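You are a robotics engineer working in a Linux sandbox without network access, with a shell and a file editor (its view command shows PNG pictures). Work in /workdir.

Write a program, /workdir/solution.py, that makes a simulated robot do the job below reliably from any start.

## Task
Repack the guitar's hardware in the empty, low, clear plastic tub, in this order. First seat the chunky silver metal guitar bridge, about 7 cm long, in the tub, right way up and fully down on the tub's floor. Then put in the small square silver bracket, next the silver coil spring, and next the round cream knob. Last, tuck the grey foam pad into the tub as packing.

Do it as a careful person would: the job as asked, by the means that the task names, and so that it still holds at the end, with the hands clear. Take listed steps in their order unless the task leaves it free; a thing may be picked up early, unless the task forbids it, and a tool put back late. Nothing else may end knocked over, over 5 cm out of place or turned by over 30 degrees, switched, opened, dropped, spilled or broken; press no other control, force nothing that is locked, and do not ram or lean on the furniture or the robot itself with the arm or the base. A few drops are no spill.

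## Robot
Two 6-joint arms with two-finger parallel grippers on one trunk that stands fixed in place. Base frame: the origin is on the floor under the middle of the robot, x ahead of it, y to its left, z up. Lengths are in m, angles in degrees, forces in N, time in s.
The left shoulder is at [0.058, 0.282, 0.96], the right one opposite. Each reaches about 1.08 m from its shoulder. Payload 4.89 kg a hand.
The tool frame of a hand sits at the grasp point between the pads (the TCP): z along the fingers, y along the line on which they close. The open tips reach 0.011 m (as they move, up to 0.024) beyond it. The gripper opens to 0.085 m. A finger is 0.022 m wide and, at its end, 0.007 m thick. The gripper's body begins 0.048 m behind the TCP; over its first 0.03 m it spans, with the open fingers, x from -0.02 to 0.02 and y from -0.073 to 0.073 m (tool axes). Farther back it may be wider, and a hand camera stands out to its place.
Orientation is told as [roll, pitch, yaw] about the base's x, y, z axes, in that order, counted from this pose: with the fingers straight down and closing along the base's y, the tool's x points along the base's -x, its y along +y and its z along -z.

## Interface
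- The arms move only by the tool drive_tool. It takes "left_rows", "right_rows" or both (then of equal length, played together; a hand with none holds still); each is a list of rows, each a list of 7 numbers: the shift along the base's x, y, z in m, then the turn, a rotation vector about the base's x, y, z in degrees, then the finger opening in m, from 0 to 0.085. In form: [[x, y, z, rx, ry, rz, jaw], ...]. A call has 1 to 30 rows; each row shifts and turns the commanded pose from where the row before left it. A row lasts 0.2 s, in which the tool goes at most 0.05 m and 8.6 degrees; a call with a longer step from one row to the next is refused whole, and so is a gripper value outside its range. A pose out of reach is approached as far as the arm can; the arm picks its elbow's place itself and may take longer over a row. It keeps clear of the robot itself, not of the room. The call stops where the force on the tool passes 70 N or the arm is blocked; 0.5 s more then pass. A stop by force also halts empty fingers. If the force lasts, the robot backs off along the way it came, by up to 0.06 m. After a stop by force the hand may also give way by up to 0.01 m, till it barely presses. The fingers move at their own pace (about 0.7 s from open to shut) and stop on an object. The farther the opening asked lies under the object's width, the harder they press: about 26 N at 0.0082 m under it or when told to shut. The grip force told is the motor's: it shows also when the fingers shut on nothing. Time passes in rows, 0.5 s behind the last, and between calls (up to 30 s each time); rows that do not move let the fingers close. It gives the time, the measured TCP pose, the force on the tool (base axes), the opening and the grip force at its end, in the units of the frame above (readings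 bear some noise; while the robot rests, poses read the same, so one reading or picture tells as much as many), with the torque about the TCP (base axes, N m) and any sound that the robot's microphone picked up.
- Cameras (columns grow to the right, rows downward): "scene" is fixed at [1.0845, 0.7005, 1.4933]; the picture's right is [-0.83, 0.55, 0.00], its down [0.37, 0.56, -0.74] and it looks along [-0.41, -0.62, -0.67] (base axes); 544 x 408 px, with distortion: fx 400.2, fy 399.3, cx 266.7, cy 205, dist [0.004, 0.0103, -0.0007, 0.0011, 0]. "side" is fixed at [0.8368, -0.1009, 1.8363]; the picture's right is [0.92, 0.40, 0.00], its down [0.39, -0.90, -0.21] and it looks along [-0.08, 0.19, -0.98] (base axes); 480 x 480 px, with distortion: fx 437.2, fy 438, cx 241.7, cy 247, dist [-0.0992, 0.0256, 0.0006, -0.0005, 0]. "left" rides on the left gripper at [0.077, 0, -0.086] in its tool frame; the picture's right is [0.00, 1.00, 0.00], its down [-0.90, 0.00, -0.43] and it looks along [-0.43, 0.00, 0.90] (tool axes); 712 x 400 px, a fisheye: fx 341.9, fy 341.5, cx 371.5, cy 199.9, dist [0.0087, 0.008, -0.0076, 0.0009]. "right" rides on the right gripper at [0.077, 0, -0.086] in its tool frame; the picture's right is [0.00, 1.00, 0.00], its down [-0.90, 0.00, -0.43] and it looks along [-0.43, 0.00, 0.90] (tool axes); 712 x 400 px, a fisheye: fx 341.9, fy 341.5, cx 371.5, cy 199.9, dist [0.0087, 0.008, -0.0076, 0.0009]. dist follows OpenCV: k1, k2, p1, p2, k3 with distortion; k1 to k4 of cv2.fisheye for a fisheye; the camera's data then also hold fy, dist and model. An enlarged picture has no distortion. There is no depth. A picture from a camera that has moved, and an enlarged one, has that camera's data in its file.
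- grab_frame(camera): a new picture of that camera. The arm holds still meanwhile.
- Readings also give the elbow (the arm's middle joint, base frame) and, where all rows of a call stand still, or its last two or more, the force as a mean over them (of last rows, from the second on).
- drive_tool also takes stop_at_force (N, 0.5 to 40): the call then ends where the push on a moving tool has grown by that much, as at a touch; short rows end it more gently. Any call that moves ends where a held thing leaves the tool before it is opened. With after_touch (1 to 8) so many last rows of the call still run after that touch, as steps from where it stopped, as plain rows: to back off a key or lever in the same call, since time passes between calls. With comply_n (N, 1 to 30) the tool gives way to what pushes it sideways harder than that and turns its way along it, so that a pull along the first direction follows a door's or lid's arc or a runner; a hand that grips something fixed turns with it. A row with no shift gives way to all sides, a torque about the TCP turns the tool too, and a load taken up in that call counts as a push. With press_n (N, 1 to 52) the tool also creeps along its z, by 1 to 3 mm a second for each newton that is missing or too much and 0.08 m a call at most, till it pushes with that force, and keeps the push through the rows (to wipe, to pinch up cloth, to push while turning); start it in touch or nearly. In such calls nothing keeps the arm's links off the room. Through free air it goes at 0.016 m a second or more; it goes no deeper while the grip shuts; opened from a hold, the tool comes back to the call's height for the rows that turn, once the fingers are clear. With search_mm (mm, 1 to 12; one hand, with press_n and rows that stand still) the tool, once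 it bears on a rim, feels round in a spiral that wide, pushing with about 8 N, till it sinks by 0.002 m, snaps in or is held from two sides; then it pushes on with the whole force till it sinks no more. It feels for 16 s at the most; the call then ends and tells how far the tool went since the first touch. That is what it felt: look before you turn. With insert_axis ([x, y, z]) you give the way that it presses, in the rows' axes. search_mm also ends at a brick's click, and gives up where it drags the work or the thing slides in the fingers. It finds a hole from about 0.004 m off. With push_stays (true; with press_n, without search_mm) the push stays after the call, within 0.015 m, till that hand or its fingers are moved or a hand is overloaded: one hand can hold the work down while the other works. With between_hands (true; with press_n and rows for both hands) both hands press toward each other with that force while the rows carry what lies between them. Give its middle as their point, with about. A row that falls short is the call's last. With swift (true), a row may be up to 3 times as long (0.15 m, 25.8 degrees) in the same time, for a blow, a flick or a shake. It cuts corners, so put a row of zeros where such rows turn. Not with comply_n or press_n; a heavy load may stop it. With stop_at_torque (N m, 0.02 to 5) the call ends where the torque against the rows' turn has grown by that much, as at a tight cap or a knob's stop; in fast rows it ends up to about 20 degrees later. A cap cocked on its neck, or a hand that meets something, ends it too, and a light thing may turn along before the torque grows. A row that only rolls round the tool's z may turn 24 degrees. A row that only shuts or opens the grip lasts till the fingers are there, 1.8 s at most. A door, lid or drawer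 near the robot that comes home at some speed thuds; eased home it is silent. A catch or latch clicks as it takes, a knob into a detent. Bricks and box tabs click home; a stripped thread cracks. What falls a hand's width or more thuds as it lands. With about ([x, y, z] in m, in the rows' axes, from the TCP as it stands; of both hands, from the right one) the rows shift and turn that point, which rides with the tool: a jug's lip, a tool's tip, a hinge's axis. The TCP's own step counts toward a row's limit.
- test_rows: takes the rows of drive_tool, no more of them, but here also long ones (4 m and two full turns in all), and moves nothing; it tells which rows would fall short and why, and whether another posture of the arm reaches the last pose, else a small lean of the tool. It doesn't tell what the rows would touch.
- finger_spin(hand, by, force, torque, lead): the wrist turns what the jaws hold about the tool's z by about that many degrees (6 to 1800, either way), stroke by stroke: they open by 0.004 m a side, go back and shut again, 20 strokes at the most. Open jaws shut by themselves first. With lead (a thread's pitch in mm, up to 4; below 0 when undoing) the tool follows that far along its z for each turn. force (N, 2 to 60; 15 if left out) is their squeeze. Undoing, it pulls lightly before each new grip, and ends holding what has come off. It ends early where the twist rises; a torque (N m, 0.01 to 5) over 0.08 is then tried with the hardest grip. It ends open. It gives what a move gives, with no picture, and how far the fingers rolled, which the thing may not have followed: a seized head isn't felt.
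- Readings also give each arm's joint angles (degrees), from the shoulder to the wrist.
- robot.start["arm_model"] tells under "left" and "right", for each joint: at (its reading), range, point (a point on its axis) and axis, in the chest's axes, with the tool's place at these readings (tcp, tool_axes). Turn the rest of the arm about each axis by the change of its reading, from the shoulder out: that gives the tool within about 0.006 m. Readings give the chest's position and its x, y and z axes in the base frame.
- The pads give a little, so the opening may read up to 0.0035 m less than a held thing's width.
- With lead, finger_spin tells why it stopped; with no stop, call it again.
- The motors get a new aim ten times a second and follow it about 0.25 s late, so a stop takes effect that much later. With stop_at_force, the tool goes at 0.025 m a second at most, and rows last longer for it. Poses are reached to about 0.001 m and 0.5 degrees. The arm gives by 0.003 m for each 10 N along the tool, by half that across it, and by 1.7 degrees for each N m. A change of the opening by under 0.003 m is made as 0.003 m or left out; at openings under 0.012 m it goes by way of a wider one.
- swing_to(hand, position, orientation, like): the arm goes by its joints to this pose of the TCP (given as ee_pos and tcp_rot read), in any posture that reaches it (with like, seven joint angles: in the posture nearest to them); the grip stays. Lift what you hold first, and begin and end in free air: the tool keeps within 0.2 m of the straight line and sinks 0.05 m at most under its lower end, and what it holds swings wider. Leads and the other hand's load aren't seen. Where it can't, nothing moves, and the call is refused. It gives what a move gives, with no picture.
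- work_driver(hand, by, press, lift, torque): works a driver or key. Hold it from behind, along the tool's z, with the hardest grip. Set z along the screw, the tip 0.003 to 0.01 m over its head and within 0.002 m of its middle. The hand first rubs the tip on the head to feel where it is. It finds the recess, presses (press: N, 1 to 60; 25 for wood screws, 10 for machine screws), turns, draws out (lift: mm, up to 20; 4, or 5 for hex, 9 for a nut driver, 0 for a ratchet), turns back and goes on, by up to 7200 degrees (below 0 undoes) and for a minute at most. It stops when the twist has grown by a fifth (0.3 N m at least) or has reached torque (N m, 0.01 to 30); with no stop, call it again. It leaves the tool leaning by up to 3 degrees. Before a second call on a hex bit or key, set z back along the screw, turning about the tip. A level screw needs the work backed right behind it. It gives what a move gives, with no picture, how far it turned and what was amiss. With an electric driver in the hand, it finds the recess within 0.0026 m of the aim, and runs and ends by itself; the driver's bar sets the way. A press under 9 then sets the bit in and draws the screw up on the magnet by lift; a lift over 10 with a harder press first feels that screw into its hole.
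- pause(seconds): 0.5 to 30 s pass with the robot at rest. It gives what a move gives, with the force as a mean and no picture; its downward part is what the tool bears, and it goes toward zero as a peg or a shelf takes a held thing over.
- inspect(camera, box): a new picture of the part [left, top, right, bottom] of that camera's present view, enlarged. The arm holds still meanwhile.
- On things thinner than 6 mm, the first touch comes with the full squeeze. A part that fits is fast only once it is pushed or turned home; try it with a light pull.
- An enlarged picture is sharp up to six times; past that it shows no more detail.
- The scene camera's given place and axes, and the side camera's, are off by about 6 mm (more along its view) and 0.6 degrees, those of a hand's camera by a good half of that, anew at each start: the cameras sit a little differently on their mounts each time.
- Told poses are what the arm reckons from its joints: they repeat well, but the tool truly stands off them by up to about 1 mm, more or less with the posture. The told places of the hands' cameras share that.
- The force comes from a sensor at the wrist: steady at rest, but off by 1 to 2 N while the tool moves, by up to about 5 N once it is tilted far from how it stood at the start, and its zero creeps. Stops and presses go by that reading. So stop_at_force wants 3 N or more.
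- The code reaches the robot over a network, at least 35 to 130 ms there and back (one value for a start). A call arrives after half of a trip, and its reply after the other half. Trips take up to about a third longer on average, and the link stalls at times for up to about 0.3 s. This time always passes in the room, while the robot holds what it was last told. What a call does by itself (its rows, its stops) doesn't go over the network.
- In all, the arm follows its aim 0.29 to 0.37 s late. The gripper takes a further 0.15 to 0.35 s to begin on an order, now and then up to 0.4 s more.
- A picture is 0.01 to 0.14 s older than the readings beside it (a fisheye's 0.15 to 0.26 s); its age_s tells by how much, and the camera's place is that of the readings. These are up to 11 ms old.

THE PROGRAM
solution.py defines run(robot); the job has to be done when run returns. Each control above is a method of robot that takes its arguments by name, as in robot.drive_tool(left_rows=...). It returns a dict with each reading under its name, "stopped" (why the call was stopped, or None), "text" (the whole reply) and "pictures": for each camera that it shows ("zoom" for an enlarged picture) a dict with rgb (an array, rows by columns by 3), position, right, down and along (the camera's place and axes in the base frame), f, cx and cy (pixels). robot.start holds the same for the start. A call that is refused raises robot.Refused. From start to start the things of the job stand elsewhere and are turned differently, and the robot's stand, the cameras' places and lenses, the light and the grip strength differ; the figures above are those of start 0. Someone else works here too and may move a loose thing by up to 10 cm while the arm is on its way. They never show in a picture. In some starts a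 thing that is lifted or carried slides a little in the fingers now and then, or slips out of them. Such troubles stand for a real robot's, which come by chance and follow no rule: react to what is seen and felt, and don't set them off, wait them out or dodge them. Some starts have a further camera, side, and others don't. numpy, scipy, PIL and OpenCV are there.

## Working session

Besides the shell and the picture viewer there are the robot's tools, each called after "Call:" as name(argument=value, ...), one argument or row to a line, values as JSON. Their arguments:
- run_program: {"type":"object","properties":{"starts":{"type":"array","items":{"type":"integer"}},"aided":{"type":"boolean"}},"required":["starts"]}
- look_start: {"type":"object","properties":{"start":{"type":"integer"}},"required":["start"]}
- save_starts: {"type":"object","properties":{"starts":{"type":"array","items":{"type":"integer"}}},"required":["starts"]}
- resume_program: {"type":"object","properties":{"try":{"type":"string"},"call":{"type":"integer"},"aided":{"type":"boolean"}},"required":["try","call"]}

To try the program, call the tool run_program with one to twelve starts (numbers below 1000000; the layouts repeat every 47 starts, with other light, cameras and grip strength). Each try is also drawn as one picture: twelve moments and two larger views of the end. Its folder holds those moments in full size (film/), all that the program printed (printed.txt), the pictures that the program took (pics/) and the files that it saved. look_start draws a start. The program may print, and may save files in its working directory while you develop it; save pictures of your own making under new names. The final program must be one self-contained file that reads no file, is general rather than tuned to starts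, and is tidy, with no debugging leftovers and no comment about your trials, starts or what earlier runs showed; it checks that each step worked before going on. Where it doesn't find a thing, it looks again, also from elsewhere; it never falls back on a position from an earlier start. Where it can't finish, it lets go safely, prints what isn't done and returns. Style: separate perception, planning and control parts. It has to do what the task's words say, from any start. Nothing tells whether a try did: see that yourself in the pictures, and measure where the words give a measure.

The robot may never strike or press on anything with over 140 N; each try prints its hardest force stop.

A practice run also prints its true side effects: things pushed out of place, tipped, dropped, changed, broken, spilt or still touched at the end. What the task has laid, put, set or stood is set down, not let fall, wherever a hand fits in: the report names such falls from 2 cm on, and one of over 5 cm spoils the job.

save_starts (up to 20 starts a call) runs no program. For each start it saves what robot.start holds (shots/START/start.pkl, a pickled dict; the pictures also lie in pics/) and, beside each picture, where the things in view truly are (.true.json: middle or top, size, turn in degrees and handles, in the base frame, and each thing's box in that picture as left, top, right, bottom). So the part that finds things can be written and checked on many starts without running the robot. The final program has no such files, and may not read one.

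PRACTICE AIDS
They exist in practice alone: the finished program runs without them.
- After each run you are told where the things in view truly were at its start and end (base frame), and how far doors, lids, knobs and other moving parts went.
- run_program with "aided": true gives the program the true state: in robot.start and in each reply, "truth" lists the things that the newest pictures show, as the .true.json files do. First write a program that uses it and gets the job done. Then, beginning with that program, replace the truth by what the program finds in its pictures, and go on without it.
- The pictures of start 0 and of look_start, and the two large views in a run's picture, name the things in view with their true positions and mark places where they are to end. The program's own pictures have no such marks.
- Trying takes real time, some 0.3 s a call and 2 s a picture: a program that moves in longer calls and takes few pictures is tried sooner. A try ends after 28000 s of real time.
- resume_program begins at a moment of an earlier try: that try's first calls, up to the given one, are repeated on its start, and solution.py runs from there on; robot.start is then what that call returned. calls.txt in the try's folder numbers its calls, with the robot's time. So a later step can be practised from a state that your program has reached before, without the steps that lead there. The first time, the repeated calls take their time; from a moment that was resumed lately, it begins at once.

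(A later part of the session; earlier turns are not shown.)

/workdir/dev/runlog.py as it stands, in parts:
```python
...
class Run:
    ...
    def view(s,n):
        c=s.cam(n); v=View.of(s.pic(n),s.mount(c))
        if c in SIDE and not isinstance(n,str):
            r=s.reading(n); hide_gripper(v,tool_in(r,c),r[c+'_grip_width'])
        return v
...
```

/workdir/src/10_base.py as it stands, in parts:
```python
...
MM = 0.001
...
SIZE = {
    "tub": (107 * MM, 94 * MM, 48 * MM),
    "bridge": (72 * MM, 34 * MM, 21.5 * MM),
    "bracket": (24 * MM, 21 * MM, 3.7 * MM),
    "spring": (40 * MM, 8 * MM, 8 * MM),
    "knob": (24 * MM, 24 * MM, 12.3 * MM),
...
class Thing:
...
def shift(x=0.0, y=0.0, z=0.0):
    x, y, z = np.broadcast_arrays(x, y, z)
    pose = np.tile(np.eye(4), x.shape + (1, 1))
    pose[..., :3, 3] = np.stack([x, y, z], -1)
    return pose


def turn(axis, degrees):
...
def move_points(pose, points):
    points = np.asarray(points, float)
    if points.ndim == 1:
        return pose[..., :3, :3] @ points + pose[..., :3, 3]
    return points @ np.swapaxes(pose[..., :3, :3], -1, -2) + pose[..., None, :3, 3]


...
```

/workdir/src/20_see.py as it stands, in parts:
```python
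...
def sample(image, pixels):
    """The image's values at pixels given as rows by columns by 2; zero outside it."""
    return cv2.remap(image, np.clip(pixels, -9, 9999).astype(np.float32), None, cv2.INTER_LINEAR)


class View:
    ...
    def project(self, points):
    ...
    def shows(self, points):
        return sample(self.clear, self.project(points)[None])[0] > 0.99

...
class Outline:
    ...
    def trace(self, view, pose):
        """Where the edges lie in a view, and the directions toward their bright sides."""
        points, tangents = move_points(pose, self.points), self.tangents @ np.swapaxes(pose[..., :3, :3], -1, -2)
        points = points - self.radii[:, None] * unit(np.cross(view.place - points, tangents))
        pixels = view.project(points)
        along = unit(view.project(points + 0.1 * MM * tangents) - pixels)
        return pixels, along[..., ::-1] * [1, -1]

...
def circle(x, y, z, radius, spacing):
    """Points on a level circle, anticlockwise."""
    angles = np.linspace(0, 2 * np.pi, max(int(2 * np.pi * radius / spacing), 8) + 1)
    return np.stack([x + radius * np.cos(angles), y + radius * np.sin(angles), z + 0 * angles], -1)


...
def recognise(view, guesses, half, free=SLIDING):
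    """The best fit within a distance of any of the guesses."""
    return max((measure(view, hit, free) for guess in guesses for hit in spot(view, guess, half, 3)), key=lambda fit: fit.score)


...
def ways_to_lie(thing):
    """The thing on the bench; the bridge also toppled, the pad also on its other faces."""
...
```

Call:
run_program(
  starts=[103,104,105,106,107,108,109,110,111,112,113,114],
  aided=true,
)

```text
start 103: the program ran to its end; ended at 253 s after 112 calls; force stops 0; side effects: none; picture: runs/018_start103/film.png
truly, at the start (base frame, m): guitar bridge middle [0.946, -0.229, 0.811], turned 138.0 degrees; clear hardware tub top [0.758, -0.145, 0.803], turned -20.0 degrees; jack bracket middle [0.819, -0.404, 0.802], turned 103.0 degrees; clear hardware tub middle [0.758, -0.145, 0.824], turned -24.0 degrees; tremolo spring middle [0.774, 0.117, 0.804], turned -105.0 degrees; control knob middle [0.738, -0.256, 0.806], turned 130.0 degrees; grey foam cleaning pad middle [0.769, 0.22, 0.814]; nine volt battery middle [0.815, -0.478, 0.808], turned -90.0 degrees
truly, at the end (base frame, m): guitar bridge middle [0.757, -0.147, 0.815], turned 159.0 degrees; clear hardware tub top [0.758, -0.145, 0.803], turned -20.0 degrees; jack bracket middle [0.734, -0.129, 0.818], turned 158.0 degrees; clear hardware tub middle [0.758, -0.145, 0.824], turned -24.0 degrees; tremolo spring middle [0.766, -0.131, 0.808], turned -22.0 degrees; control knob middle [0.729, -0.131, 0.825], turned 106.0 degrees; grey foam cleaning pad middle [0.772, -0.146, 0.832]; nine volt battery middle [0.815, -0.478, 0.808], turned -90.0 degrees
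truly, parts that move: ink pad lid turns from 0 (shut) to 115 (open) degrees: -0 at the start, -0 to -0 on the way, -0 at the end; third tuning peg turns from 0 (shut) to 360 (open) degrees: 0 at the start, 0 to 0 on the way, 0 at the end; second tuning peg turns from 0 (shut) to 360 (open) degrees: 0 at the start, 0 to 0 on the way, 0 at the end; third string post turns from 0 (shut) to 360 (open) degrees: 0 at the start, 0 to 0 on the way, 0 at the end; first tuning peg turns from 0 (shut) to 360 (open) degrees: 0 at the start, 0 to 0 on the way, 0 at the end; sixth string post turns from 0 (shut) to 360 (open) degrees: -0 at the start, -0 to -0 on the way, -0 at the end; sixth tuning peg turns from 0 (shut) to 360 (open) degrees: -0 at the start, -0 to -0 on the way, -0 at the end; fifth tuning peg turns from 0 (shut) to 360 (open) degrees: -0 at the start, -0 to -0 on the way, -0 at the end
All five things are in tub. real 518 sim 253

start 104: the program ran to its end; ended at 235 s after 109 calls; force stops 0; side effects: none; picture: runs/018_start104/film.png
truly, at the start (base frame, m): guitar bridge middle [0.805, -0.238, 0.811], turned 138.0 degrees; clear hardware tub top [0.786, -0.11, 0.803], turned -17.0 degrees; jack bracket middle [0.7, -0.336, 0.802], turned 75.0 degrees; clear hardware tub middle [0.786, -0.11, 0.824], turned -21.0 degrees; tremolo spring middle [0.807, 0.059, 0.804], turned -91.0 degrees; control knob middle [0.828, 0.104, 0.806], turned 178.0 degrees; grey foam cleaning pad middle [0.836, 0.196, 0.814]
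truly, at the end (base frame, m): guitar bridge middle [0.786, -0.112, 0.815], turned 161.0 degrees; clear hardware tub top [0.786, -0.11, 0.803], turned -17.0 degrees; jack bracket middle [0.761, -0.094, 0.818], turned -21.0 degrees; clear hardware tub middle [0.786, -0.11, 0.824], turned -21.0 degrees; tremolo spring middle [0.794, -0.092, 0.808], turned -21.0 degrees; control knob middle [0.757, -0.096, 0.825], turned 170.0 degrees; grey foam cleaning pad middle [0.799, -0.11, 0.832]; nine volt battery middle [0.875, -0.352, 0.808], turned -90.0 degrees
truly, parts that move: third tuning peg turns from 0 (shut) to 360 (open) degrees: 0 at the start, 0 to 0 on the way, 0 at the end; second tuning peg turns from 0 (shut) to 360 (open) degrees: 0 at the start, 0 to 0 on the way, 0 at the end; ink pad lid turns from 0 (shut) to 115 (open) degrees: -0 at the start, -0 to -0 on the way, -0 at the end; third string post turns from 0 (shut) to 360 (open) degrees: 0 at the start, 0 to 0 on the way, 0 at the end; second string post turns from 0 (shut) to 360 (open) degrees: 0 at the start, 0 to 0 on the way, 0 at the end; first tuning peg turns from 0 (shut) to 360 (open) degrees: 0 at the start, 0 to 0 on the way, 0 at the end; sixth string post turns from 0 (shut) to 360 (open) degrees: -0 at the start, -0 to -0 on the way, -0 at the end; fifth string post turns from 0 (shut) to 360 (open) degrees: -0 at the start, -0 to -0 on the way, -0 at the end
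All five things are in tub. real 484 sim 234

start 105: the program ran to its end; ended at 339 s after 162 calls; force stops 0; side effects: none; picture: runs/018_start105/film.png
truly, at the start (base frame, m): guitar bridge middle [0.802, -0.179, 0.811], turned 53.0 degrees; clear hardware tub top [0.948, -0.154, 0.803], turned 140.0 degrees; jack bracket middle [0.769, -0.001, 0.802], turned -2.0 degrees; clear hardware tub middle [0.948, -0.154, 0.824], turned 136.0 degrees; tremolo spring middle [0.939, 0.078, 0.804], turned -5.0 degrees; control knob middle [0.888, -0.248, 0.806], turned -87.0 degrees; grey foam cleaning pad middle [0.876, 0.248, 0.814]
truly, at the end (base frame, m): guitar bridge middle [0.949, -0.15, 0.815], turned -46.0 degrees; clear hardware tub top [0.948, -0.154, 0.803], turned 140.0 degrees; jack bracket middle [0.923, -0.137, 0.818], turned -45.0 degrees; clear hardware tub middle [0.948, -0.154, 0.824], turned 136.0 degrees; tremolo spring middle [0.95, -0.159, 0.821], turned -46.0 degrees; control knob middle [0.925, -0.133, 0.826], turned -131.0 degrees; grey foam cleaning pad middle [0.945, -0.173, 0.833]; nine volt battery middle [0.865, -0.448, 0.808], turned -90.0 degrees
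truly, parts that move: ink pad lid turns from 0 (shut) to 115 (open) degrees: -0 at the start, -0 to -0 on the way, -0 at the end; control plate tone knob turns from 0 (shut) to 300 (open) degrees: 0 at the start, 0 to 0 on the way, 0 at the end; control plate volume knob turns from 0 (shut) to 300 (open) degrees: 0 at the start, 0 to 0 on the way, 0 at the end; third tuning peg turns from 0 (shut) to 360 (open) degrees: 0 at the start, 0 to 0 on the way, 0 at the end; second tuning peg turns from 0 (shut) to 360 (open) degrees: 0 at the start, 0 to 0 on the way, 0 at the end; first tuning peg turns from 0 (shut) to 360 (open) degrees: 0 at the start, 0 to 0 on the way, 0 at the end; sixth tuning peg turns from 0 (shut) to 360 (open) degrees: -0 at the start, -0 to -0 on the way, -0 at the end; third string post turns from 0 (shut) to 360 (open) degrees: 0 at the start, 0 to 0 on the way, 0 at the end
pad: pad lies elsewhere than planned x3 | pad: pad is not where it was x3 | Stopped, as pad is nowhere to be seen. Not packed: real 668 sim 339

start 106: the program ran to its end; ended at 242 s after 106 calls; force stops 0; side effects: none; picture: runs/018_start106/film.png
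truly, at the start (base frame, m): guitar bridge middle [0.75, -0.314, 0.811], turned -75.0 degrees; clear hardware tub top [0.887, -0.249, 0.803], turned 107.0 degrees; jack bracket middle [0.99, -0.173, 0.802], turned 42.0 degrees; clear hardware tub middle [0.887, -0.249, 0.824], turned 103.0 degrees; tremolo spring middle [0.934, 0.122, 0.804], turned 23.0 degrees; control knob middle [0.757, 0.06, 0.806], turned 0.0 degrees; grey foam cleaning pad middle [0.79, 0.157, 0.814]
truly, at the end (base frame, m): guitar bridge middle [0.892, -0.247, 0.815], turned -77.0 degrees; clear hardware tub top [0.887, -0.249, 0.803], turned 107.0 degrees; jack bracket middle [0.879, -0.221, 0.818], turned -77.0 degrees; clear hardware tub middle [0.887, -0.249, 0.824], turned 103.0 degrees; tremolo spring middle [0.861, -0.25, 0.808], turned -78.0 degrees; control knob middle [0.88, -0.219, 0.826], turned -111.0 degrees; grey foam cleaning pad middle [0.887, -0.262, 0.832]; nine volt battery middle [0.865, -0.441, 0.808], turned -90.0 degrees
truly, parts that move: ink pad lid turns from 0 (shut) to 115 (open) degrees: -0 at the start, -0 to -0 on the way, -0 at the end; control plate tone knob turns from 0 (shut) to 300 (open) degrees: 0 at the start, 0 to 0 on the way, 0 at the end; control plate volume knob turns from 0 (shut) to 300 (open) degrees: 0 at the start, 0 to 0 on the way, 0 at the end; third tuning peg turns from 0 (shut) to 360 (open) degrees: 0 at the start, 0 to 0 on the way, 0 at the end; second tuning peg turns from 0 (shut) to 360 (open) degrees: 0 at the start, 0 to 0 on the way, 0 at the end; second string post turns from 0 (shut) to 360 (open) degrees: 0 at the start, 0 to 0 on the way, 0 at the end; first tuning peg turns from 0 (shut) to 360 (open) degrees: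 0 at the start, 0 to 0 on the way, 0 at the end
All five things are in tub. real 523 sim 242

start 107: the program ran to its end; ended at 244 s after 107 calls; force stops 0; side effects: none; picture: runs/018_start107/film.png
truly, at the start (base frame, m): guitar bridge middle [0.804, -0.023, 0.811], turned -106.0 degrees; clear hardware tub top [0.879, 0.102, 0.803], turned 151.0 degrees; jack bracket middle [0.793, 0.179, 0.802], turned 172.0 degrees; clear hardware tub middle [0.879, 0.102, 0.824], turned 147.0 degrees; tremolo spring middle [0.999, 0.275, 0.804], turned 72.0 degrees; control knob middle [0.934, 0.271, 0.806], turned 39.0 degrees; grey foam cleaning pad middle [0.999, 0.413, 0.814]
truly, at the end (base frame, m): guitar bridge middle [0.881, 0.104, 0.815], turned -35.0 degrees; clear hardware tub top [0.879, 0.102, 0.803], turned 151.0 degrees; jack bracket middle [0.854, 0.116, 0.818], turned 146.0 degrees; clear hardware tub middle [0.879, 0.102, 0.824], turned 147.0 degrees; tremolo spring middle [0.868, 0.085, 0.808], turned 149.0 degrees; control knob middle [0.853, 0.121, 0.825], turned 3.0 degrees; grey foam cleaning pad middle [0.888, 0.093, 0.832]
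truly, parts that move: third tuning peg turns from 0 (shut) to 360 (open) degrees: 0 at the start, 0 to 0 on the way, 0 at the end; second tuning peg turns from 0 (shut) to 360 (open) degrees: 0 at the start, 0 to 0 on the way, 0 at the end; third string post turns from 0 (shut) to 360 (open) degrees: 0 at the start, 0 to 0 on the way, 0 at the end; first tuning peg turns from 0 (shut) to 360 (open) degrees: 0 at the start, 0 to 0 on the way, 0 at the end; second string post turns from 0 (shut) to 360 (open) degrees: 0 at the start, 0 to 0 on the way, 0 at the end; sixth string post turns from 0 (shut) to 360 (open) degrees: -0 at the start, -0 to -0 on the way, -0 at the end; fifth string post turns from 0 (shut) to 360 (open) degrees: -0 at the start, -0 to -0 on the way, -0 at the end; first string post turns from 0 (shut) to 360 (open) degrees: 0 at the start, 0 to 0 on the way, 0 at the end
All five things are in tub. real 535 sim 244

start 108: the program ran to its end; ended at 282 s after 118 calls; force stops 0; side effects: none; picture: runs/018_start108/film.png
truly, at the start (base frame, m): guitar bridge middle [0.775, -0.092, 0.811], turned 25.0 degrees; clear hardware tub top [0.953, 0.016, 0.803], turned -48.0 degrees; jack bracket middle [0.929, -0.088, 0.802], turned 60.0 degrees; clear hardware tub middle [0.953, 0.016, 0.824], turned -52.0 degrees; tremolo spring middle [0.954, 0.195, 0.804], turned 83.0 degrees; control knob middle [0.929, 0.261, 0.806], turned -125.0 degrees; grey foam cleaning pad middle [0.847, 0.324, 0.814]; nine volt battery middle [0.901, -0.302, 0.808], turned -90.0 degrees
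truly, at the end (base frame, m): guitar bridge middle [0.949, 0.019, 0.815], turned -53.0 degrees; clear hardware tub top [0.952, 0.017, 0.803], turned -48.0 degrees; jack bracket middle [0.943, 0.024, 0.819], turned 39.0 degrees; clear hardware tub middle [0.952, 0.017, 0.824], turned -52.0 degrees; tremolo spring middle [0.932, 0.0, 0.808], turned 129.0 degrees; control knob middle [0.928, 0.038, 0.823], turned -160.0 degrees; grey foam cleaning pad middle [0.956, 0.001, 0.833]
truly, parts that move: third tuning peg turns from 0 (shut) to 360 (open) degrees: 0 at the start, 0 to 0 on the way, 0 at the end; second tuning peg turns from 0 (shut) to 360 (open) degrees: 0 at the start, 0 to 0 on the way, 0 at the end; first tuning peg turns from 0 (shut) to 360 (open) degrees: 0 at the start, 0 to 0 on the way, 0 at the end; control plate tone knob turns from 0 (shut) to 300 (open) degrees: 0 at the start, 0 to 0 on the way, 0 at the end; third string post turns from 0 (shut) to 360 (open) degrees: 0 at the start, 0 to 0 on the way, 0 at the end; sixth string post turns from 0 (shut) to 360 (open) degrees: -0 at the start, -0 to -0 on the way, -0 at the end; sixth tuning peg turns from 0 (shut) to 360 (open) degrees: -0 at the start, -0 to -0 on the way, -0 at the end; fifth tuning peg turns from 0 (shut) to 360 (open) degrees: -0 at the start, -0 to -0 on the way, -0 at the end
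knob: fingers missed knob | All five things are in tub. real 582 sim 282

start 109: the program ran to its end; ended at 249 s after 109 calls; force stops 0; side effects: none; picture: runs/018_start109/film.png
truly, at the start (base frame, m): guitar bridge middle [0.982, -0.419, 0.811], turned -111.0 degrees; clear hardware tub top [0.809, -0.239, 0.803], turned 170.0 degrees; jack bracket middle [0.911, -0.384, 0.802], turned -92.0 degrees; clear hardware tub middle [0.809, -0.239, 0.824], turned 166.0 degrees; tremolo spring middle [0.965, -0.295, 0.804], turned 19.0 degrees; control knob middle [0.953, 0.011, 0.806], turned 32.0 degrees; grey foam cleaning pad middle [0.907, 0.124, 0.814]; nine volt battery middle [0.865, -0.517, 0.808], turned -90.0 degrees
truly, at the end (base frame, m): guitar bridge middle [0.811, -0.235, 0.815], turned -9.0 degrees; clear hardware tub top [0.809, -0.239, 0.803], turned 170.0 degrees; jack bracket middle [0.838, -0.244, 0.818], turned -11.0 degrees; clear hardware tub middle [0.809, -0.239, 0.824], turned 166.0 degrees; tremolo spring middle [0.803, -0.262, 0.808], turned 167.0 degrees; control knob middle [0.84, -0.249, 0.826], turned -14.0 degrees; grey foam cleaning pad middle [0.797, -0.241, 0.832]; nine volt battery middle [0.865, -0.517, 0.808], turned -90.0 degrees
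truly, parts that move: ink pad lid turns from 0 (shut) to 115 (open) degrees: -0 at the start, -0 to -0 on the way, -0 at the end; control plate tone knob turns from 0 (shut) to 300 (open) degrees: 0 at the start, 0 to 0 on the way, 0 at the end; control plate volume knob turns from 0 (shut) to 300 (open) degrees: 0 at the start, 0 to 0 on the way, 0 at the end; third tuning peg turns from 0 (shut) to 360 (open) degrees: 0 at the start, 0 to 0 on the way, 0 at the end; third string post turns from 0 (shut) to 360 (open) degrees: 0 at the start, 0 to 0 on the way, 0 at the end; second tuning peg turns from 0 (shut) to 360 (open) degrees: 0 at the start, 0 to 0 on the way, 0 at the end; first tuning peg turns from 0 (shut) to 360 (open) degrees: 0 at the start, 0 to 0 on the way, 0 at the end; sixth tuning peg turns from 0 (shut) to 360 (open) degrees: -0 at the start, -0 to -0 on the way, -0 at the end
All five things are in tub. real 528 sim 248

start 110: the program ran to its end; ended at 257 s after 109 calls; force stops 0; side effects: none; picture: runs/018_start110/film.png
truly, at the start (base frame, m): guitar bridge middle [0.81, -0.039, 0.811], turned 178.0 degrees; clear hardware tub top [0.907, 0.075, 0.803], turned -169.0 degrees; jack bracket middle [0.699, 0.123, 0.802], turned 46.0 degrees; clear hardware tub middle [0.907, 0.075, 0.824], turned -173.0 degrees; tremolo spring middle [0.916, 0.346, 0.804], turned -14.0 degrees; control knob middle [0.697, 0.17, 0.806], turned -49.0 degrees; grey foam cleaning pad middle [0.744, 0.514, 0.814]
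truly, at the end (base frame, m): guitar bridge middle [0.906, 0.072, 0.815], turned -174.0 degrees; clear hardware tub top [0.907, 0.075, 0.803], turned -169.0 degrees; jack bracket middle [0.927, 0.082, 0.819], turned 8.0 degrees; clear hardware tub middle [0.907, 0.075, 0.824], turned -173.0 degrees; tremolo spring middle [0.902, 0.099, 0.808], turned -172.0 degrees; control knob middle [0.936, 0.081, 0.827], turned -29.0 degrees; grey foam cleaning pad middle [0.893, 0.078, 0.833]; nine volt battery middle [0.815, -0.215, 0.808], turned -90.0 degrees
truly, parts that move: third tuning peg turns from 0 (shut) to 360 (open) degrees: 0 at the start, 0 to 0 on the way, 0 at the end; second tuning peg turns from 0 (shut) to 360 (open) degrees: 0 at the start, 0 to 0 on the way, 0 at the end; first tuning peg turns from 0 (shut) to 360 (open) degrees: 0 at the start, 0 to 0 on the way, 0 at the end; first string post turns from 0 (shut) to 360 (open) degrees: 0 at the start, 0 to 0 on the way, 0 at the end; sixth tuning peg turns from 0 (shut) to 360 (open) degrees: -0 at the start, -0 to -0 on the way, -0 at the end; fifth string post turns from 0 (shut) to 360 (open) degrees: -0 at the start, -0 to -0 on the way, -0 at the end; fourth tuning peg turns from 0 (shut) to 360 (open) degrees: -0 at the start, -0 to -0 on the way, -0 at the end; fifth tuning peg turns from 0 (shut) to 360 (open) degrees: -0 at the start, -0 to -0 on the way, -0 at the end
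bridge: bridge lies elsewhere than planned | All five things are in tub. real 527 sim 257

start 111: the program ran to its end; ended at 241 s after 105 calls; force stops 0; side effects: none; picture: runs/018_start111/film.png
truly, at the start (base frame, m): guitar bridge middle [0.836, -0.212, 0.811], turned -151.0 degrees; clear hardware tub top [0.998, -0.084, 0.803], turned 47.0 degrees; jack bracket middle [0.879, -0.281, 0.802], turned -66.0 degrees; clear hardware tub middle [0.998, -0.084, 0.824], turned 43.0 degrees; tremolo spring middle [0.89, -0.094, 0.804], turned -72.0 degrees; control knob middle [0.77, -0.067, 0.806], turned -156.0 degrees; grey foam cleaning pad middle [0.822, -0.003, 0.814]
truly, at the end (base frame, m): guitar bridge middle [0.999, -0.089, 0.815], turned -134.0 degrees; clear hardware tub top [0.998, -0.084, 0.803], turned 47.0 degrees; jack bracket middle [0.975, -0.103, 0.818], turned 46.0 degrees; clear hardware tub middle [0.998, -0.084, 0.824], turned 43.0 degrees; tremolo spring middle [0.996, -0.107, 0.821], turned 46.0 degrees; control knob middle [0.972, -0.104, 0.826], turned -130.0 degrees; grey foam cleaning pad middle [1.0, -0.07, 0.832]
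truly, parts that move: third tuning peg turns from 0 (shut) to 360 (open) degrees: 0 at the start, 0 to 0 on the way, 0 at the end; control plate tone knob turns from 0 (shut) to 300 (open) degrees: 0 at the start, 0 to 0 on the way, 0 at the end; ink pad lid turns from 0 (shut) to 115 (open) degrees: -0 at the start, -0 to -0 on the way, -0 at the end; second tuning peg turns from 0 (shut) to 360 (open) degrees: 0 at the start, 0 to 0 on the way, 0 at the end; first tuning peg turns from 0 (shut) to 360 (open) degrees: 0 at the start, 0 to 0 on the way, 0 at the end; sixth tuning peg turns from 0 (shut) to 360 (open) degrees: -0 at the start, -0 to -0 on the way, -0 at the end; third string post turns from 0 (shut) to 360 (open) degrees: 0 at the start, 0 to 0 on the way, 0 at the end
All five things are in tub. real 528 sim 241

start 112: the program ran to its end; ended at 253 s after 108 calls; force stops 0; side effects: none; picture: runs/018_start112/film.png
truly, at the start (base frame, m): guitar bridge middle [0.983, 0.031, 0.811], turned -62.0 degrees; clear hardware tub top [0.917, 0.168, 0.803], turned -59.0 degrees; jack bracket middle [0.748, 0.139, 0.802], turned 4.0 degrees; clear hardware tub middle [0.917, 0.168, 0.824], turned -63.0 degrees; tremolo spring middle [0.78, 0.016, 0.804], turned -111.0 degrees; control knob middle [0.822, -0.026, 0.806], turned -126.0 degrees; grey foam cleaning pad middle [0.823, 0.405, 0.814]; nine volt battery middle [0.865, -0.231, 0.808], turned -90.0 degrees
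truly, at the end (base frame, m): guitar bridge middle [0.921, 0.17, 0.815], turned -69.0 degrees; clear hardware tub top [0.917, 0.168, 0.803], turned -59.0 degrees; jack bracket middle [0.906, 0.195, 0.818], turned -68.0 degrees; clear hardware tub middle [0.917, 0.168, 0.824], turned -63.0 degrees; tremolo spring middle [0.896, 0.156, 0.808], turned -62.0 degrees; control knob middle [0.901, 0.196, 0.826], turned -172.0 degrees; grey foam cleaning pad middle [0.92, 0.154, 0.832]
truly, parts that move: third tuning peg turns from 0 (shut) to 360 (open) degrees: 0 at the start, 0 to 0 on the way, 0 at the end; third string post turns from 0 (shut) to 360 (open) degrees: 0 at the start, 0 to 0 on the way, 0 at the end; second tuning peg turns from 0 (shut) to 360 (open) degrees: 0 at the start, 0 to 0 on the way, 0 at the end; sixth string post turns from 0 (shut) to 360 (open) degrees: -0 at the start, -0 to -0 on the way, -0 at the end; first tuning peg turns from 0 (shut) to 360 (open) degrees: 0 at the start, 0 to 0 on the way, 0 at the end; sixth tuning peg turns from 0 (shut) to 360 (open) degrees: -0 at the start, -0 to -0 on the way, -0 at the end; fifth tuning peg turns from 0 (shut) to 360 (open) degrees: -0 at the start, -0 to -0 on the way, -0 at the end; second string post turns from 0 (shut) to 360 (open) degrees: 0 at the start, 0 to 0 on the way, 0 at the end
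All five things are in tub. real 557 sim 253

start 113: the program ran to its end; ended at 233 s after 105 calls; force stops 0; side effects: none; picture: runs/018_start113/film.png
truly, at the start (base frame, m): guitar bridge middle [0.738, -0.187, 0.811], turned 9.0 degrees; clear hardware tub top [0.902, -0.065, 0.803], turned 177.0 degrees; jack bracket middle [0.877, -0.19, 0.802], turned 96.0 degrees; clear hardware tub middle [0.902, -0.065, 0.824], turned 173.0 degrees; tremolo spring middle [0.786, 0.009, 0.804], turned -121.0 degrees; control knob middle [0.737, -0.004, 0.806], turned -17.0 degrees; grey foam cleaning pad middle [0.787, 0.094, 0.814]
truly, at the end (base frame, m): guitar bridge middle [0.902, -0.063, 0.815], turned -10.0 degrees; clear hardware tub top [0.902, -0.065, 0.803], turned 177.0 degrees; jack bracket middle [0.874, -0.06, 0.819], turned 80.0 degrees; clear hardware tub middle [0.902, -0.065, 0.824], turned 173.0 degrees; tremolo spring middle [0.898, -0.086, 0.808], turned -8.0 degrees; control knob middle [0.871, -0.06, 0.827], turned -42.0 degrees; grey foam cleaning pad middle [0.913, -0.07, 0.832]
truly, parts that move: third tuning peg turns from 0 (shut) to 360 (open) degrees: 0 at the start, 0 to 0 on the way, 0 at the end; control plate tone knob turns from 0 (shut) to 300 (open) degrees: 0 at the start, 0 to 0 on the way, 0 at the end; control plate volume knob turns from 0 (shut) to 300 (open) degrees: 0 at the start, 0 to 0 on the way, 0 at the end; second tuning peg turns from 0 (shut) to 360 (open) degrees: 0 at the start, 0 to 0 on the way, 0 at the end; third string post turns from 0 (shut) to 360 (open) degrees: 0 at the start, 0 to 0 on the way, 0 at the end; second string post turns from 0 (shut) to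 360 (open) degrees: 0 at the start, 0 to 0 on the way, 0 at the end; first tuning peg turns from 0 (shut) to 360 (open) degrees: 0 at the start, 0 to 0 on the way, 0 at the end; sixth string post turns from 0 (shut) to 360 (open) degrees: -0 at the start, -0 to -0 on the way, -0 at the end
All five things are in tub. real 536 sim 233

start 114: the program ran to its end; ended at 244 s after 107 calls; force stops 0; side effects: none; picture: runs/018_start114/film.png
truly, at the start (base frame, m): guitar bridge middle [0.914, -0.151, 0.811], turned -54.0 degrees; clear hardware tub top [0.843, 0.039, 0.803], turned -71.0 degrees; jack bracket middle [0.972, 0.072, 0.802], turned 109.0 degrees; clear hardware tub middle [0.843, 0.039, 0.824], turned -75.0 degrees; tremolo spring middle [0.915, 0.24, 0.804], turned -72.0 degrees; control knob middle [0.74, 0.325, 0.806], turned 174.0 degrees; grey foam cleaning pad middle [0.933, 0.462, 0.814]
truly, at the end (base frame, m): guitar bridge middle [0.84, 0.038, 0.815], turned 108.0 degrees; clear hardware tub top [0.843, 0.039, 0.803], turned -71.0 degrees; jack bracket middle [0.84, 0.068, 0.818], turned 108.0 degrees; clear hardware tub middle [0.843, 0.039, 0.824], turned -75.0 degrees; tremolo spring middle [0.869, 0.043, 0.808], turned -80.0 degrees; control knob middle [0.837, 0.07, 0.825], turned 101.0 degrees; grey foam cleaning pad middle [0.851, 0.027, 0.832]
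truly, parts that move: control plate tone knob turns from 0 (shut) to 300 (open) degrees: 0 at the start, 0 to 0 on the way, 0 at the end; control plate volume knob turns from 0 (shut) to 300 (open) degrees: 0 at the start, 0 to 0 on the way, 0 at the end; third tuning peg turns from 0 (shut) to 360 (open) degrees: 0 at the start, 0 to 0 on the way, 0 at the end; second tuning peg turns from 0 (shut) to 360 (open) degrees: 0 at the start, 0 to 0 on the way, 0 at the end; first tuning peg turns from 0 (shut) to 360 (open) degrees: 0 at the start, 0 to 0 on the way, 0 at the end; sixth tuning peg turns from 0 (shut) to 360 (open) degrees: -0 at the start, -0 to -0 on the way, -0 at the end; fifth tuning peg turns from 0 (shut) to 360 (open) degrees: -0 at the start, -0 to -0 on the way, -0 at the end; fourth tuning peg turns from 0 (shut) to 360 (open) degrees: -0 at the start, -0 to -0 on the way, -0 at the end
All five things are in tub. real 504 sim 244
```

```bash
cd /workdir; sed -n '/^pack(pad)/,$p' runs/018_start105/trace.txt | grep -v "^      #[0-9]* t[0-9]* [lr] " | cut -c1-190 | head -90; grep -A7 survey runs/018_start105/trace.txt | cut -c1-150
```

```text
pack(pad)
take(Pick(left pad[877.7 247.9 800. ] y-3 t0.0 s0.94 [err [ 1.7 -0.1  0. ] yaw -2.7 @79] w39 lean45 c7))
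      #82 t194 inspect {'camera': 'left', 'box': [234, 0, 510, 276]}
  look_closely -> (pad[875.1 247.5 800. ] y-2 t0.0 s0.84 [err [-0.9 -0.5  0. ] yaw -2.2 @82], .)
  lower -> -0.0004
  close_on -> True
put_in(left, Drop(at [ 952. -164.  816.] y-36 fall12 c7))
      #89 t210 inspect {'camera': 'left', 'box': [181, 0, 590, 331]}
  look_closely -> (tub[ 946.3 -153.8  800. ] y-44 t0.0 s0.69 [err [-1.7  0.2  0. ] yaw 0.1 @89], .)
set_down(left, Drop(at [ 951. -165.  816.] y-44 fall12 c6), 0.0050)
  lower -> -0.0005
  close_on -> False
  let_go -> True
account_for(left)
examine(left, pad[ 951.5 -164.5  816.5] y-44 t0.0 s0.84 [err [ 6.5  8.5 -2.5] yaw -43.9 @95])
      #96 t224 inspect {'camera': 'left', 'box': [176, 0, 590, 336]}
  look_closely -> (tub[ 947.2 -153.8  800. ] y-44 t0.0 s0.60 [err [-0.8  0.2  0. ] yaw 0.2 @96], .)
      #97 t224 inspect {'camera': 'left', 'box': [238, 0, 506, 257]}
      #98 t224 grab_frame {'camera': 'left'}
      #99 t224 inspect {'camera': 'left', 'box': [328, 0, 703, 264]}
  look_closely -> (pad[943.2 -96.2 800. ] y-90 t0.0 s0.77 [err [-1.8 76.8 -3.2] yaw -90.0 @99], .)
pack(pad)
take(Pick(right pad[943.2 -96.2 800. ] y-90 t0.0 s0.77 [err [-1.8 76.8 -3.2] yaw -90.0 @99] w39 lean15 c8))
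      #102 t240 inspect {'camera': 'right', 'box': [273, 75, 485, 287]}
      #103 t240 grab_frame {'camera': 'right'}
      #104 t240 inspect {'camera': 'right', 'box': [294, 218, 442, 367]}
  look_closely -> (pad[1034.2 -100.7  800. ] y-180 t0.0 s0.70 [err [ 89.2  72.3 -19. ] yaw 0.1 @104], .)
pad: the pad lies elsewhere than planned
pack(pad)
take(Pick(right pad[1034.2 -100.7  800. ] y0 t0.0 s0.70 [err [ 89.2  72.3 -19. ] yaw 0.1 @104] w39 lean35 c5))
      #106 t245 inspect {'camera': 'right', 'box': [241, 6, 517, 282]}
      #107 t245 grab_frame {'camera': 'right'}
      #108 t245 inspect {'camera': 'right', 'box': [105, 0, 484, 287]}
  look_closely -> (None, None)
pad: the pad is not where it was
pack(pad)
search(pad)
examine(right, pad[1034.2 -100.7  800. ] y-180 t0.0 s0.00 [err [ 89.2  72.3 -19. ] yaw 0.1 @109])
      #110 t248 inspect {'camera': 'right', 'box': [231, 0, 502, 264]}
  look_closely -> (pad[1008.1 -115.1  800. ] y-180 t0.0 s0.67 [err [63.1 57.9 -3.2] yaw 0.2 @110], .)
take(Pick(right pad[1008.1 -115.1  800. ] y0 t0.0 s0.67 [err [63.1 57.9 -3.2] yaw 0.2 @110] w28 lean40 c9))
      #112 t252 inspect {'camera': 'right', 'box': [263, 21, 497, 255]}
  look_closely -> (pad[ 962.5 -122.5  800. ] y-90 t0.0 s0.75 [err [17.5 50.5 -3.2] yaw -90.0 @112], .)
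pad: the pad lies elsewhere than planned
pack(pad)
take(Pick(right pad[ 962.5 -122.5  800. ] y-90 t0.0 s0.75 [err [17.5 50.5 -3.2] yaw -90.0 @112] w39 lean20 c9))
      #114 t257 inspect {'camera': 'right', 'box': [101, 0, 503, 362]}
  look_closely -> (tub[ 947.2 -153.7  800. ] y-44 t0.0 s0.70 [err [-0.8  0.3  0. ] yaw -0.1 @114], .)
  bridge_in_tub -> pad[ 953.  -169.4  818.8] y-45 t34.2 s0.78 [err [ 2.2 -1.7 -2.7] yaw -44.7 @114]
pad: the pad lies elsewhere than planned
pack(pad)
make_room(pad[ 953.  -169.4  818.8] y-45 t34.2 s0.78 [err [ 2.2 -1.7 -2.7] yaw -44.7 @114])
relay(right)
      #115 t257 grab_frame {'camera': 'scene'}
take(Pick(right pad[ 953.  -169.4  818.8] y-45 t34.2 s0.78 [err [ 2.2 -1.7 -2.7] yaw -44.7 @115] w39 lean34 c43))
      #117 t264 inspect {'camera': 'right', 'box': [167, 0, 497, 327]}
  look_closely -> (tub[ 947.  -154.4  800. ] y-44 t0.0 s0.74 [err [-1.  -0.4  0. ] yaw -0.1 @117], .)
  bridge_in_tub -> None
pad: the pad is not where it was
pack(pad)
search(pad)
examine(right, pad[ 953.  -169.4  818.8] y-45 t34.2 s0.00 [err [ 2.2 -1.7 -2.7] yaw -44.7 @118])
      #119 t268 inspect {'camera': 'right', 'box': [233, 8, 585, 361]}
  look_closely -> (tub[ 947.5 -154.4  800. ] y-44 t0.0 s0.77 [err [-0.5 -0.4  0. ] yaw -0.1 @119], .)
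      #120 t268 inspect {'camera': 'right', 'box': [256, 63, 494, 301]}
      #121 t268 grab_frame {'camera': 'right'}
      #122 t268 inspect {'camera': 'right', 'box': [237, 197, 427, 387]}
  look_closely -> (pad[1031.5 -185.5  800. ] y-0 t0.0 s0.65 [err [ 86.5 -12.5 -13.5] yaw -0.0 @122], .)
take(Pick(right pad[1031.5 -185.5  800. ] y-0 t0.0 s0.65 [err [ 86.5 -12.5 -13.5] yaw -0.0 @122] w28 lean30 c6))
      #124 t274 inspect {'camera': 'right', 'box': [243, 20, 512, 289]}
      #125 t274 grab_frame {'camera': 'right'}
      #126 t274 inspect {'camera': 'right', 'box': [212, 0, 559, 299]}
  look_closely -> (None, None)
pad: the pad is not where it was
pack(pad)
search(pad)
examine(right, pad[1031.5 -185.5  800. ] y-0 t0.0 s0.00 [err [ 86.5 -12.5 -13.5] yaw -0.0 @127])
      #128 t278 inspect {'camera': 'right', 'box': [260, 0, 711, 210]}
  look_closely -> (tub[ 947.9 -154.8  800. ] y-44 t0.0 s0.85 [err [-0.1 -0.8  0. ] yaw -0.0 @128], .)
      #129 t278 inspect {'camera': 'right', 'box': [239, 16, 498, 275]}
      #130 t278 grab_frame {'camera': 'right'}
      #131 t278 inspect {'camera': 'right', 'box': [365, 54, 600, 289]}
  look_closely -> (None, None)
      #133 t285 grab_frame {'camera': 'scene'}
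      #134 t285 inspect {'camera': 'scene', 'box': [198, 289, 267, 357]}
  _search -> pad[ 936.4 -178.3  800. ] y-45 t0.0 s0.63 [err [ -8.6  -5.3 -13.5] yaw -44.5 @134]
examine(right, pad[ 936.4 -178.3  800. ] y-45 t0.0 s0.63 [err [ -8.6  -5.3 -13.5] yaw -44.5 @135])
      #136 t293 inspect {'camera': 'right', 'box': [257, 62, 585, 391]}
  look_closely -> (tub[ 947.2 -154.6  800. ] y-44 t0.0 s0.74 [err [-0.8 -0.6  0. ] yaw -0.0 @136], .)
      #137 t293 inspect {'camera': 'right', 'box': [260, 75, 495, 310]}
  survey -> 
    tub[ 945.8 -154.5  800. ] y-45 t0.0 s0.88 [err [-2.2 -0.5  0. ] yaw -0.7 @6]
    bridge[ 800.2 -178.3  800. ] y52 t0.0 s0.98 [err [-1.8  0.7 -0.2] yaw -0.7 @6]
    bracket[ 7.69e+02 -1.00e-01  8.00e+02] y-3 t0.0 s0.98 [err [ 0.   0.9 -0.1] yaw -0.9 @6]
    spring[938.2  78.3 800. ] y-6 t0.0 s0.91 [err [-0.8  0.3  0. ] yaw -0.7 @6]
    knob[ 885.3 -248.   800. ] y0 t0.0 s0.97 [err [-2.7  0.   0.1] yaw 87.0 @6]
    pad[877.7 247.9 800. ] y-3 t0.0 s0.94 [err [ 1.7 -0.1  0. ] yaw -2.7 @6]
pack(bridge)
```

```bash
cd /workdir; sed -n '/^pack(knob)/,/^pack(pad)/p' runs/018_start108/trace.txt | cut -c1-190 | head -60
```

```text
pack(knob)
take(Pick(left knob[927.5 260.5 800. ] y0 t0.0 s0.95 [err [-1.5 -0.5  0.1] yaw -55.0 @64] w24 lean20 c2))
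      #65 t185 l 14r d[ -9 256 -15] j85 -> [921.4 260.5 880.7] w85.3 g0.0 f[-0.7, 0.8, -1.4]  
      #66 t185 inspect {'camera': 'left', 'box': [291, 85, 459, 254]}
  look_closely -> (knob[928.2 260.9 800. ] y0 t0.0 s0.95 [err [-0.8 -0.1  0.1] yaw -55.0 @66], .)
      #67 t187 l 3r d[0 0 0] j38 -> [921.4 260.4 880.7] w38.5 g0.1 f[-0.8, 0.5, -1.5]  
      #68 t191 l 15r d[  1   1 -51] j38 F4 -> [922.5 261.  829.1] w38.5 g0.1 f[-0.2, 0.6, -0.6]  
  lower -> -0.0004
      #69 t193 l 3r d[0 0 0] j12 -> [922.5 261.  829.1] w11.7 g0.1 f[-0.2, 0.8, -0.5]  
  close_on -> False
      #70 t194 l 3r d[0 0 0] j38 -> [922.5 261.  829.1] w38.5 g0.1 f[0.0, 0.6, -0.7]  
knob: the fingers missed the knob
      #71 t197 l 9r d[ 0  0 62] j38 -> [922.1 261.1 892.1] w38.5 g0.1 f[-0.8, 0.5, -1.1]  
account_for(left)
      #72 t199 l 3r d[0 0 0] j85 -> [922.1 261.1 892. ] w85.3 g0.1 f[-0.9, 0.3, -1.4]  
examine(left, knob[928.2 260.9 800. ] y0 t0.0 s0.95 [err [66.2 25.9  0.1] yaw -64.0 @72])
      #73 t199 inspect {'camera': 'left', 'box': [295, 75, 456, 235]}
      #74 t199 grab_frame {'camera': 'left'}
      #75 t199 inspect {'camera': 'left', 'box': [218, 0, 410, 126]}
  look_closely -> (knob[861.2 234.9 800. ] y0 t0.0 s0.96 [err [-0.8 -0.1  0.1] yaw -64.0 @75], .)
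pack(knob)
take(Pick(left knob[861.2 234.9 800. ] y0 t0.0 s0.96 [err [-0.8 -0.1  0.1] yaw -64.0 @75] w24 lean20 c2))
      #76 t203 l 8r d[-67 -26 -12] j85 -> [855.9 235.3 879.9] w85.3 g0.1 f[0.5, 0.4, -0.6]  
      #77 t203 inspect {'camera': 'left', 'box': [290, 84, 460, 253]}
  look_closely -> (knob[860.8 235.3 800. ] y0 t0.0 s0.96 [err [-1.2  0.3  0.1] yaw -64.0 @77], .)
      #78 t205 l 3r d[0 0 0] j38 -> [855.9 235.3 879.9] w38.5 g0.2 f[0.1, 0.4, -0.8]  
      #79 t208 l 15r d[ -1   0 -50] j38 F4 -> [854.6 235.7 829.3] w38.5 g0.2 f[-0.5, 0.9, -0.1]  
  lower -> -0.0002
      #80 t210 l 3r d[0 0 0] j12 -> [854.7 235.5 829.7] w23.7 g43.2 f[-0.6, 0.6, -0.5]  
  close_on -> True
      #81 t212 l 8r d[ 0  0 56] j12 -> [854.4 235.4 885.9] w23.7 g42.9 f[-0.2, 1.2, -0.9]  
put_in(left, Drop(at [930.  39. 816.] y-52 fall7 c5))
      #82 t216 l 13r d[  72 -192    0] j12 -> [927.1  43.4 885.1] w22.9 g41.2 f[-1.1, 0.2, 0.2]  
      #83 t216 inspect {'camera': 'left', 'box': [224, 73, 536, 385]}
  look_closely -> (tub[951.2  17.1 800. ] y-52 t0.0 s0.79 [err [-1.8  1.1  0. ] yaw 0.3 @83], .)
set_down(left, Drop(at [930.  40. 816.] y-52 fall7 c5), 0.0050)
      #84 t218 l 6r d[-1  1  0] j12 -> [926.6  44.4 886.3] w22.9 g41.7 f[-0.4, -0.1, -0.2]  
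      #85 t221 l 11r d[ -1   0 -33] j12 F4 -> [926.1  44.4 852.3] w22.9 g41.9 f[-0.8, -1.0, 0.6]  
  lower -> -0.0010
      #86 t222 l 3r d[0 0 0] j29 -> [926.   44.4 852.3] w29.1 g0.2 f[-1.3, -0.4, 0.8]  
      #87 t225 l 7r d[ 0  0 40] j29 -> [925.9  44.7 892.3] w29.1 g0.0 f[-0.9, -0.1, -1.1]  
      #88 t226 l 3r d[0 0 0] j12 -> [925.9  44.6 892.3] w12.0 g0.1 f[-0.7, 0.1, -1.0]  
  close_on -> False
  let_go -> True
account_for(left)
      #89 t229 l 3r d[0 0 0] j85 -> [925.9  44.7 892.2] w85.3 g0.1 f[-0.6, 0.0, -0.9]  
examine(left, knob[929.6  40.  816.5] y-52 t0.0 s0.96 [err [ 1.6  2.  -0.3] yaw -72.1 @89])
      #90 t229 inspect {'camera': 'left', 'box': [227, 68, 531, 372]}
  look_closely -> (tub[950.3  17.9 800. ] y-52 t0.0 s0.89 [err [-1.7  0.9  0. ] yaw 0.1 @90], .)
      #91 t229 inspect {'camera': 'left', 'box': [294, 74, 454, 235]}
      #92 t229 grab_frame {'camera': 'left'}
      #93 t229 inspect {'camera': 'left', 'box': [291, 100, 443, 252]}
  look_closely -> (None, None)
note_packed(knob[929.6  40.  816.5] y-52 t0.0 s0.96 [err [ 1.6  2.  -0.3] yaw -72.1 @93], 0.0165)
pack(pad)
```

```bash
cd /workdir/dev; sed -n '/^examine(right, pad\[ 936.4/,$p' ../runs/018_start105/trace.txt | grep -v "^      #[0-9]* t[0-9]* [lr] " | cut -c1-150 | tail -28; python3 runlog.py 018_start105 97 99 104 110 112 114 122 134
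```

```text
      #136 t293 inspect {'camera': 'right', 'box': [257, 62, 585, 391]}
  look_closely -> (tub[ 947.2 -154.6  800. ] y-44 t0.0 s0.74 [err [-0.8 -0.6  0. ] yaw -0.0 @136], .)
      #137 t293 inspect {'camera': 'right', 'box': [260, 75, 495, 310]}
      #138 t293 grab_frame {'camera': 'right'}
      #139 t293 inspect {'camera': 'right', 'box': [285, 93, 514, 322]}
  look_closely -> (None, None)
      #142 t305 grab_frame {'camera': 'left'}
      #143 t305 inspect {'camera': 'left', 'box': [616, 250, 693, 326]}
      #144 t305 inspect {'camera': 'left', 'box': [130, 207, 238, 315]}
      #145 t305 inspect {'camera': 'left', 'box': [133, 213, 239, 320]}
  _search -> None
      #147 t312 grab_frame {'camera': 'left'}
      #148 t312 inspect {'camera': 'left', 'box': [60, 275, 132, 347]}
      #149 t312 inspect {'camera': 'left', 'box': [49, 276, 126, 354]}
      #150 t312 inspect {'camera': 'left', 'box': [54, 276, 133, 355]}
  _search -> None
      #153 t324 grab_frame {'camera': 'right'}
      #154 t324 inspect {'camera': 'right', 'box': [43, 211, 142, 310]}
      #155 t324 inspect {'camera': 'right', 'box': [42, 212, 138, 308]}
      #156 t324 inspect {'camera': 'right', 'box': [273, 165, 410, 302]}
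  _search -> None
      #158 t331 grab_frame {'camera': 'right'}
      #159 t331 inspect {'camera': 'right', 'box': [312, 267, 433, 388]}
      #160 t331 inspect {'camera': 'right', 'box': [312, 266, 435, 389]}
      #161 t331 inspect {'camera': 'right', 'box': [578, 139, 684, 246]}
  _search -> None
Stopped, as the pad is nowhere to be seen. Not packed: pad.
withdraw()
```

View /workdir/view/a.png

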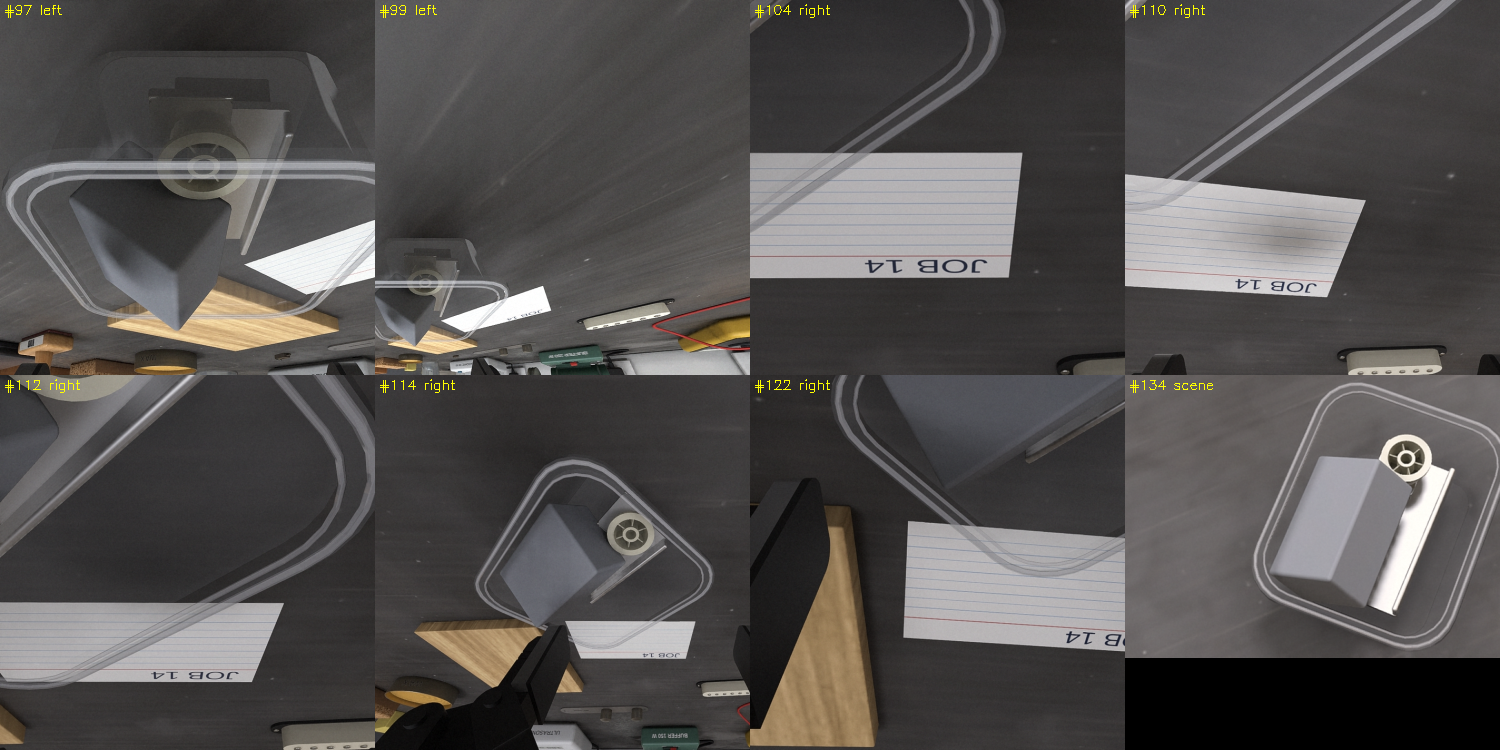

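```bash
cd /workdir/dev; cat > t14.py <<'E'
from runlog import *
import re
rows=[]
for d in sorted(glob.glob('/workdir/runs/01[0-8]*/trace.txt')):
    name=d.split('/')[-2]
    if name[:3] in('015','016'): continue
    R=None;n=0
    for l in open(d):
        m=re.match(r'\s+#(\d+) t\d+ inspect',l)
        if m: n=int(m[1])
        m=re.match(r'  (look_closely|_search) -> \(?pad\[(.*?)\] y(-?\d+) t0.0 s([\d.]+) \[err \[(.*?)\]',l)
        if not m: continue
        R=R or Run(name); v=R.view(n); p=np.array(m[2].split(),float)/1e3; e=np.array(m[5].split(),float)
        g=Thing('pad',shift(*p)@turn('z',int(m[3])),SIZE['pad']); f=recognise(v,ways_to_lie(g),0.015)
        top=move_points(f.pose,circle(0,0,f.size[2],8*MM,MM)); ring=move_points(f.pose,circle(0,0,0,0.7*f.size[0]+12*MM,5*MM))
        c=[np.log(sample(v.rgb,v.project(P)[None])[0][v.shows(P)]+10) for P in (top,ring)]
        if not all(map(len,c)): continue
        a,b=(np.median(x,0) for x in c); t=(a-a.mean())-(b-b.mean())
        rows.append((name,n,R.cam(n),float(m[4]),np.hypot(*e[:2]),a.mean()-b.mean(),t[2]-t[0],np.exp(a.mean())-10))
for cam in ('side','scene','left','right'):
    a=np.array([r[3:] for r in rows if r[2]==cam and r[4]<25])
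    if len(a): print(cam,len(a),'bright',np.percentile(a[:,2],[0,5,50,95,100]),'blue',np.percentile(a[:,3],[0,5,50,95,100]),'abs',np.percentile(a[:,4],[0,50,100]))
for r in rows:
    if r[4]>=25: print(r[:3],np.round(r[3:],2))
E
time python3 t14.py
```

```text
side 59 bright [0.38 0.48 0.53 0.61 0.64] blue [0.01 0.03 0.07 0.09 0.1 ] abs [136.27 187.81 221.36]
scene 12 bright [0.47 0.49 0.53 0.63 0.64] blue [0.06 0.06 0.07 0.09 0.1 ] abs [148.83 171.98 213.33]
left 28 bright [0.12 0.16 0.44 0.58 0.62] blue [0.02 0.03 0.07 0.08 0.09] abs [ 88.47 117.1  149.99]
right 17 bright [0.12 0.12 0.44 0.58 0.61] blue [0.02 0.02 0.09 0.11 0.12] abs [101.62 132.93 187.05]
('010_start11', 98, 'left') [  0.77 140.52   0.13   0.01 103.47]
('010_start11', 113, 'scene') [  0.78 296.19  -0.11  -0.68  97.96]
('010_start11', 115, 'right') [  0.74 311.05   0.41  -0.36 142.48]
('010_start11', 129, 'scene') [  0.78 295.22  -0.11  -0.68  98.01]
('010_start11', 131, 'right') [  0.74 309.37   0.43  -0.35 137.41]
('010_start11', 145, 'scene') [  0.78 292.6   -0.1   -0.67  99.16]
('010_start11', 147, 'right') [  0.74 308.58   0.38  -0.38 136.86]
('010_start11', 161, 'scene') [  0.77 294.04  -0.12  -0.67  98.2 ]
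('010_start11', 163, 'right') [  0.77 310.49   0.44  -0.37 146.01]
('011_start8', 120, 'scene') [  0.76 267.62   0.41   0.08 158.75]
('017_start80', 244, 'right') [  0.72 106.84   0.86   0.02 243.68]
('018_start104', 5, 'scene') [  0.93  25.93   0.63   0.07 151.43]
('018_start105', 99, 'left') [  0.77  76.82   1.19   0.03 253.72]
('018_start105', 104, 'right') [  0.7  114.82   1.12   0.02 178.12]
('018_start105', 110, 'right') [  0.67  85.64   0.74  -0.01 162.94]
('018_start105', 112, 'right') [  0.75  53.45   1.07   0.03 177.86]
('018_start105', 122, 'right') [  0.65  87.4    0.71  -0.06 182.89]
real	0m59.171s
user	0m51.696s
sys	0m3.306s
```

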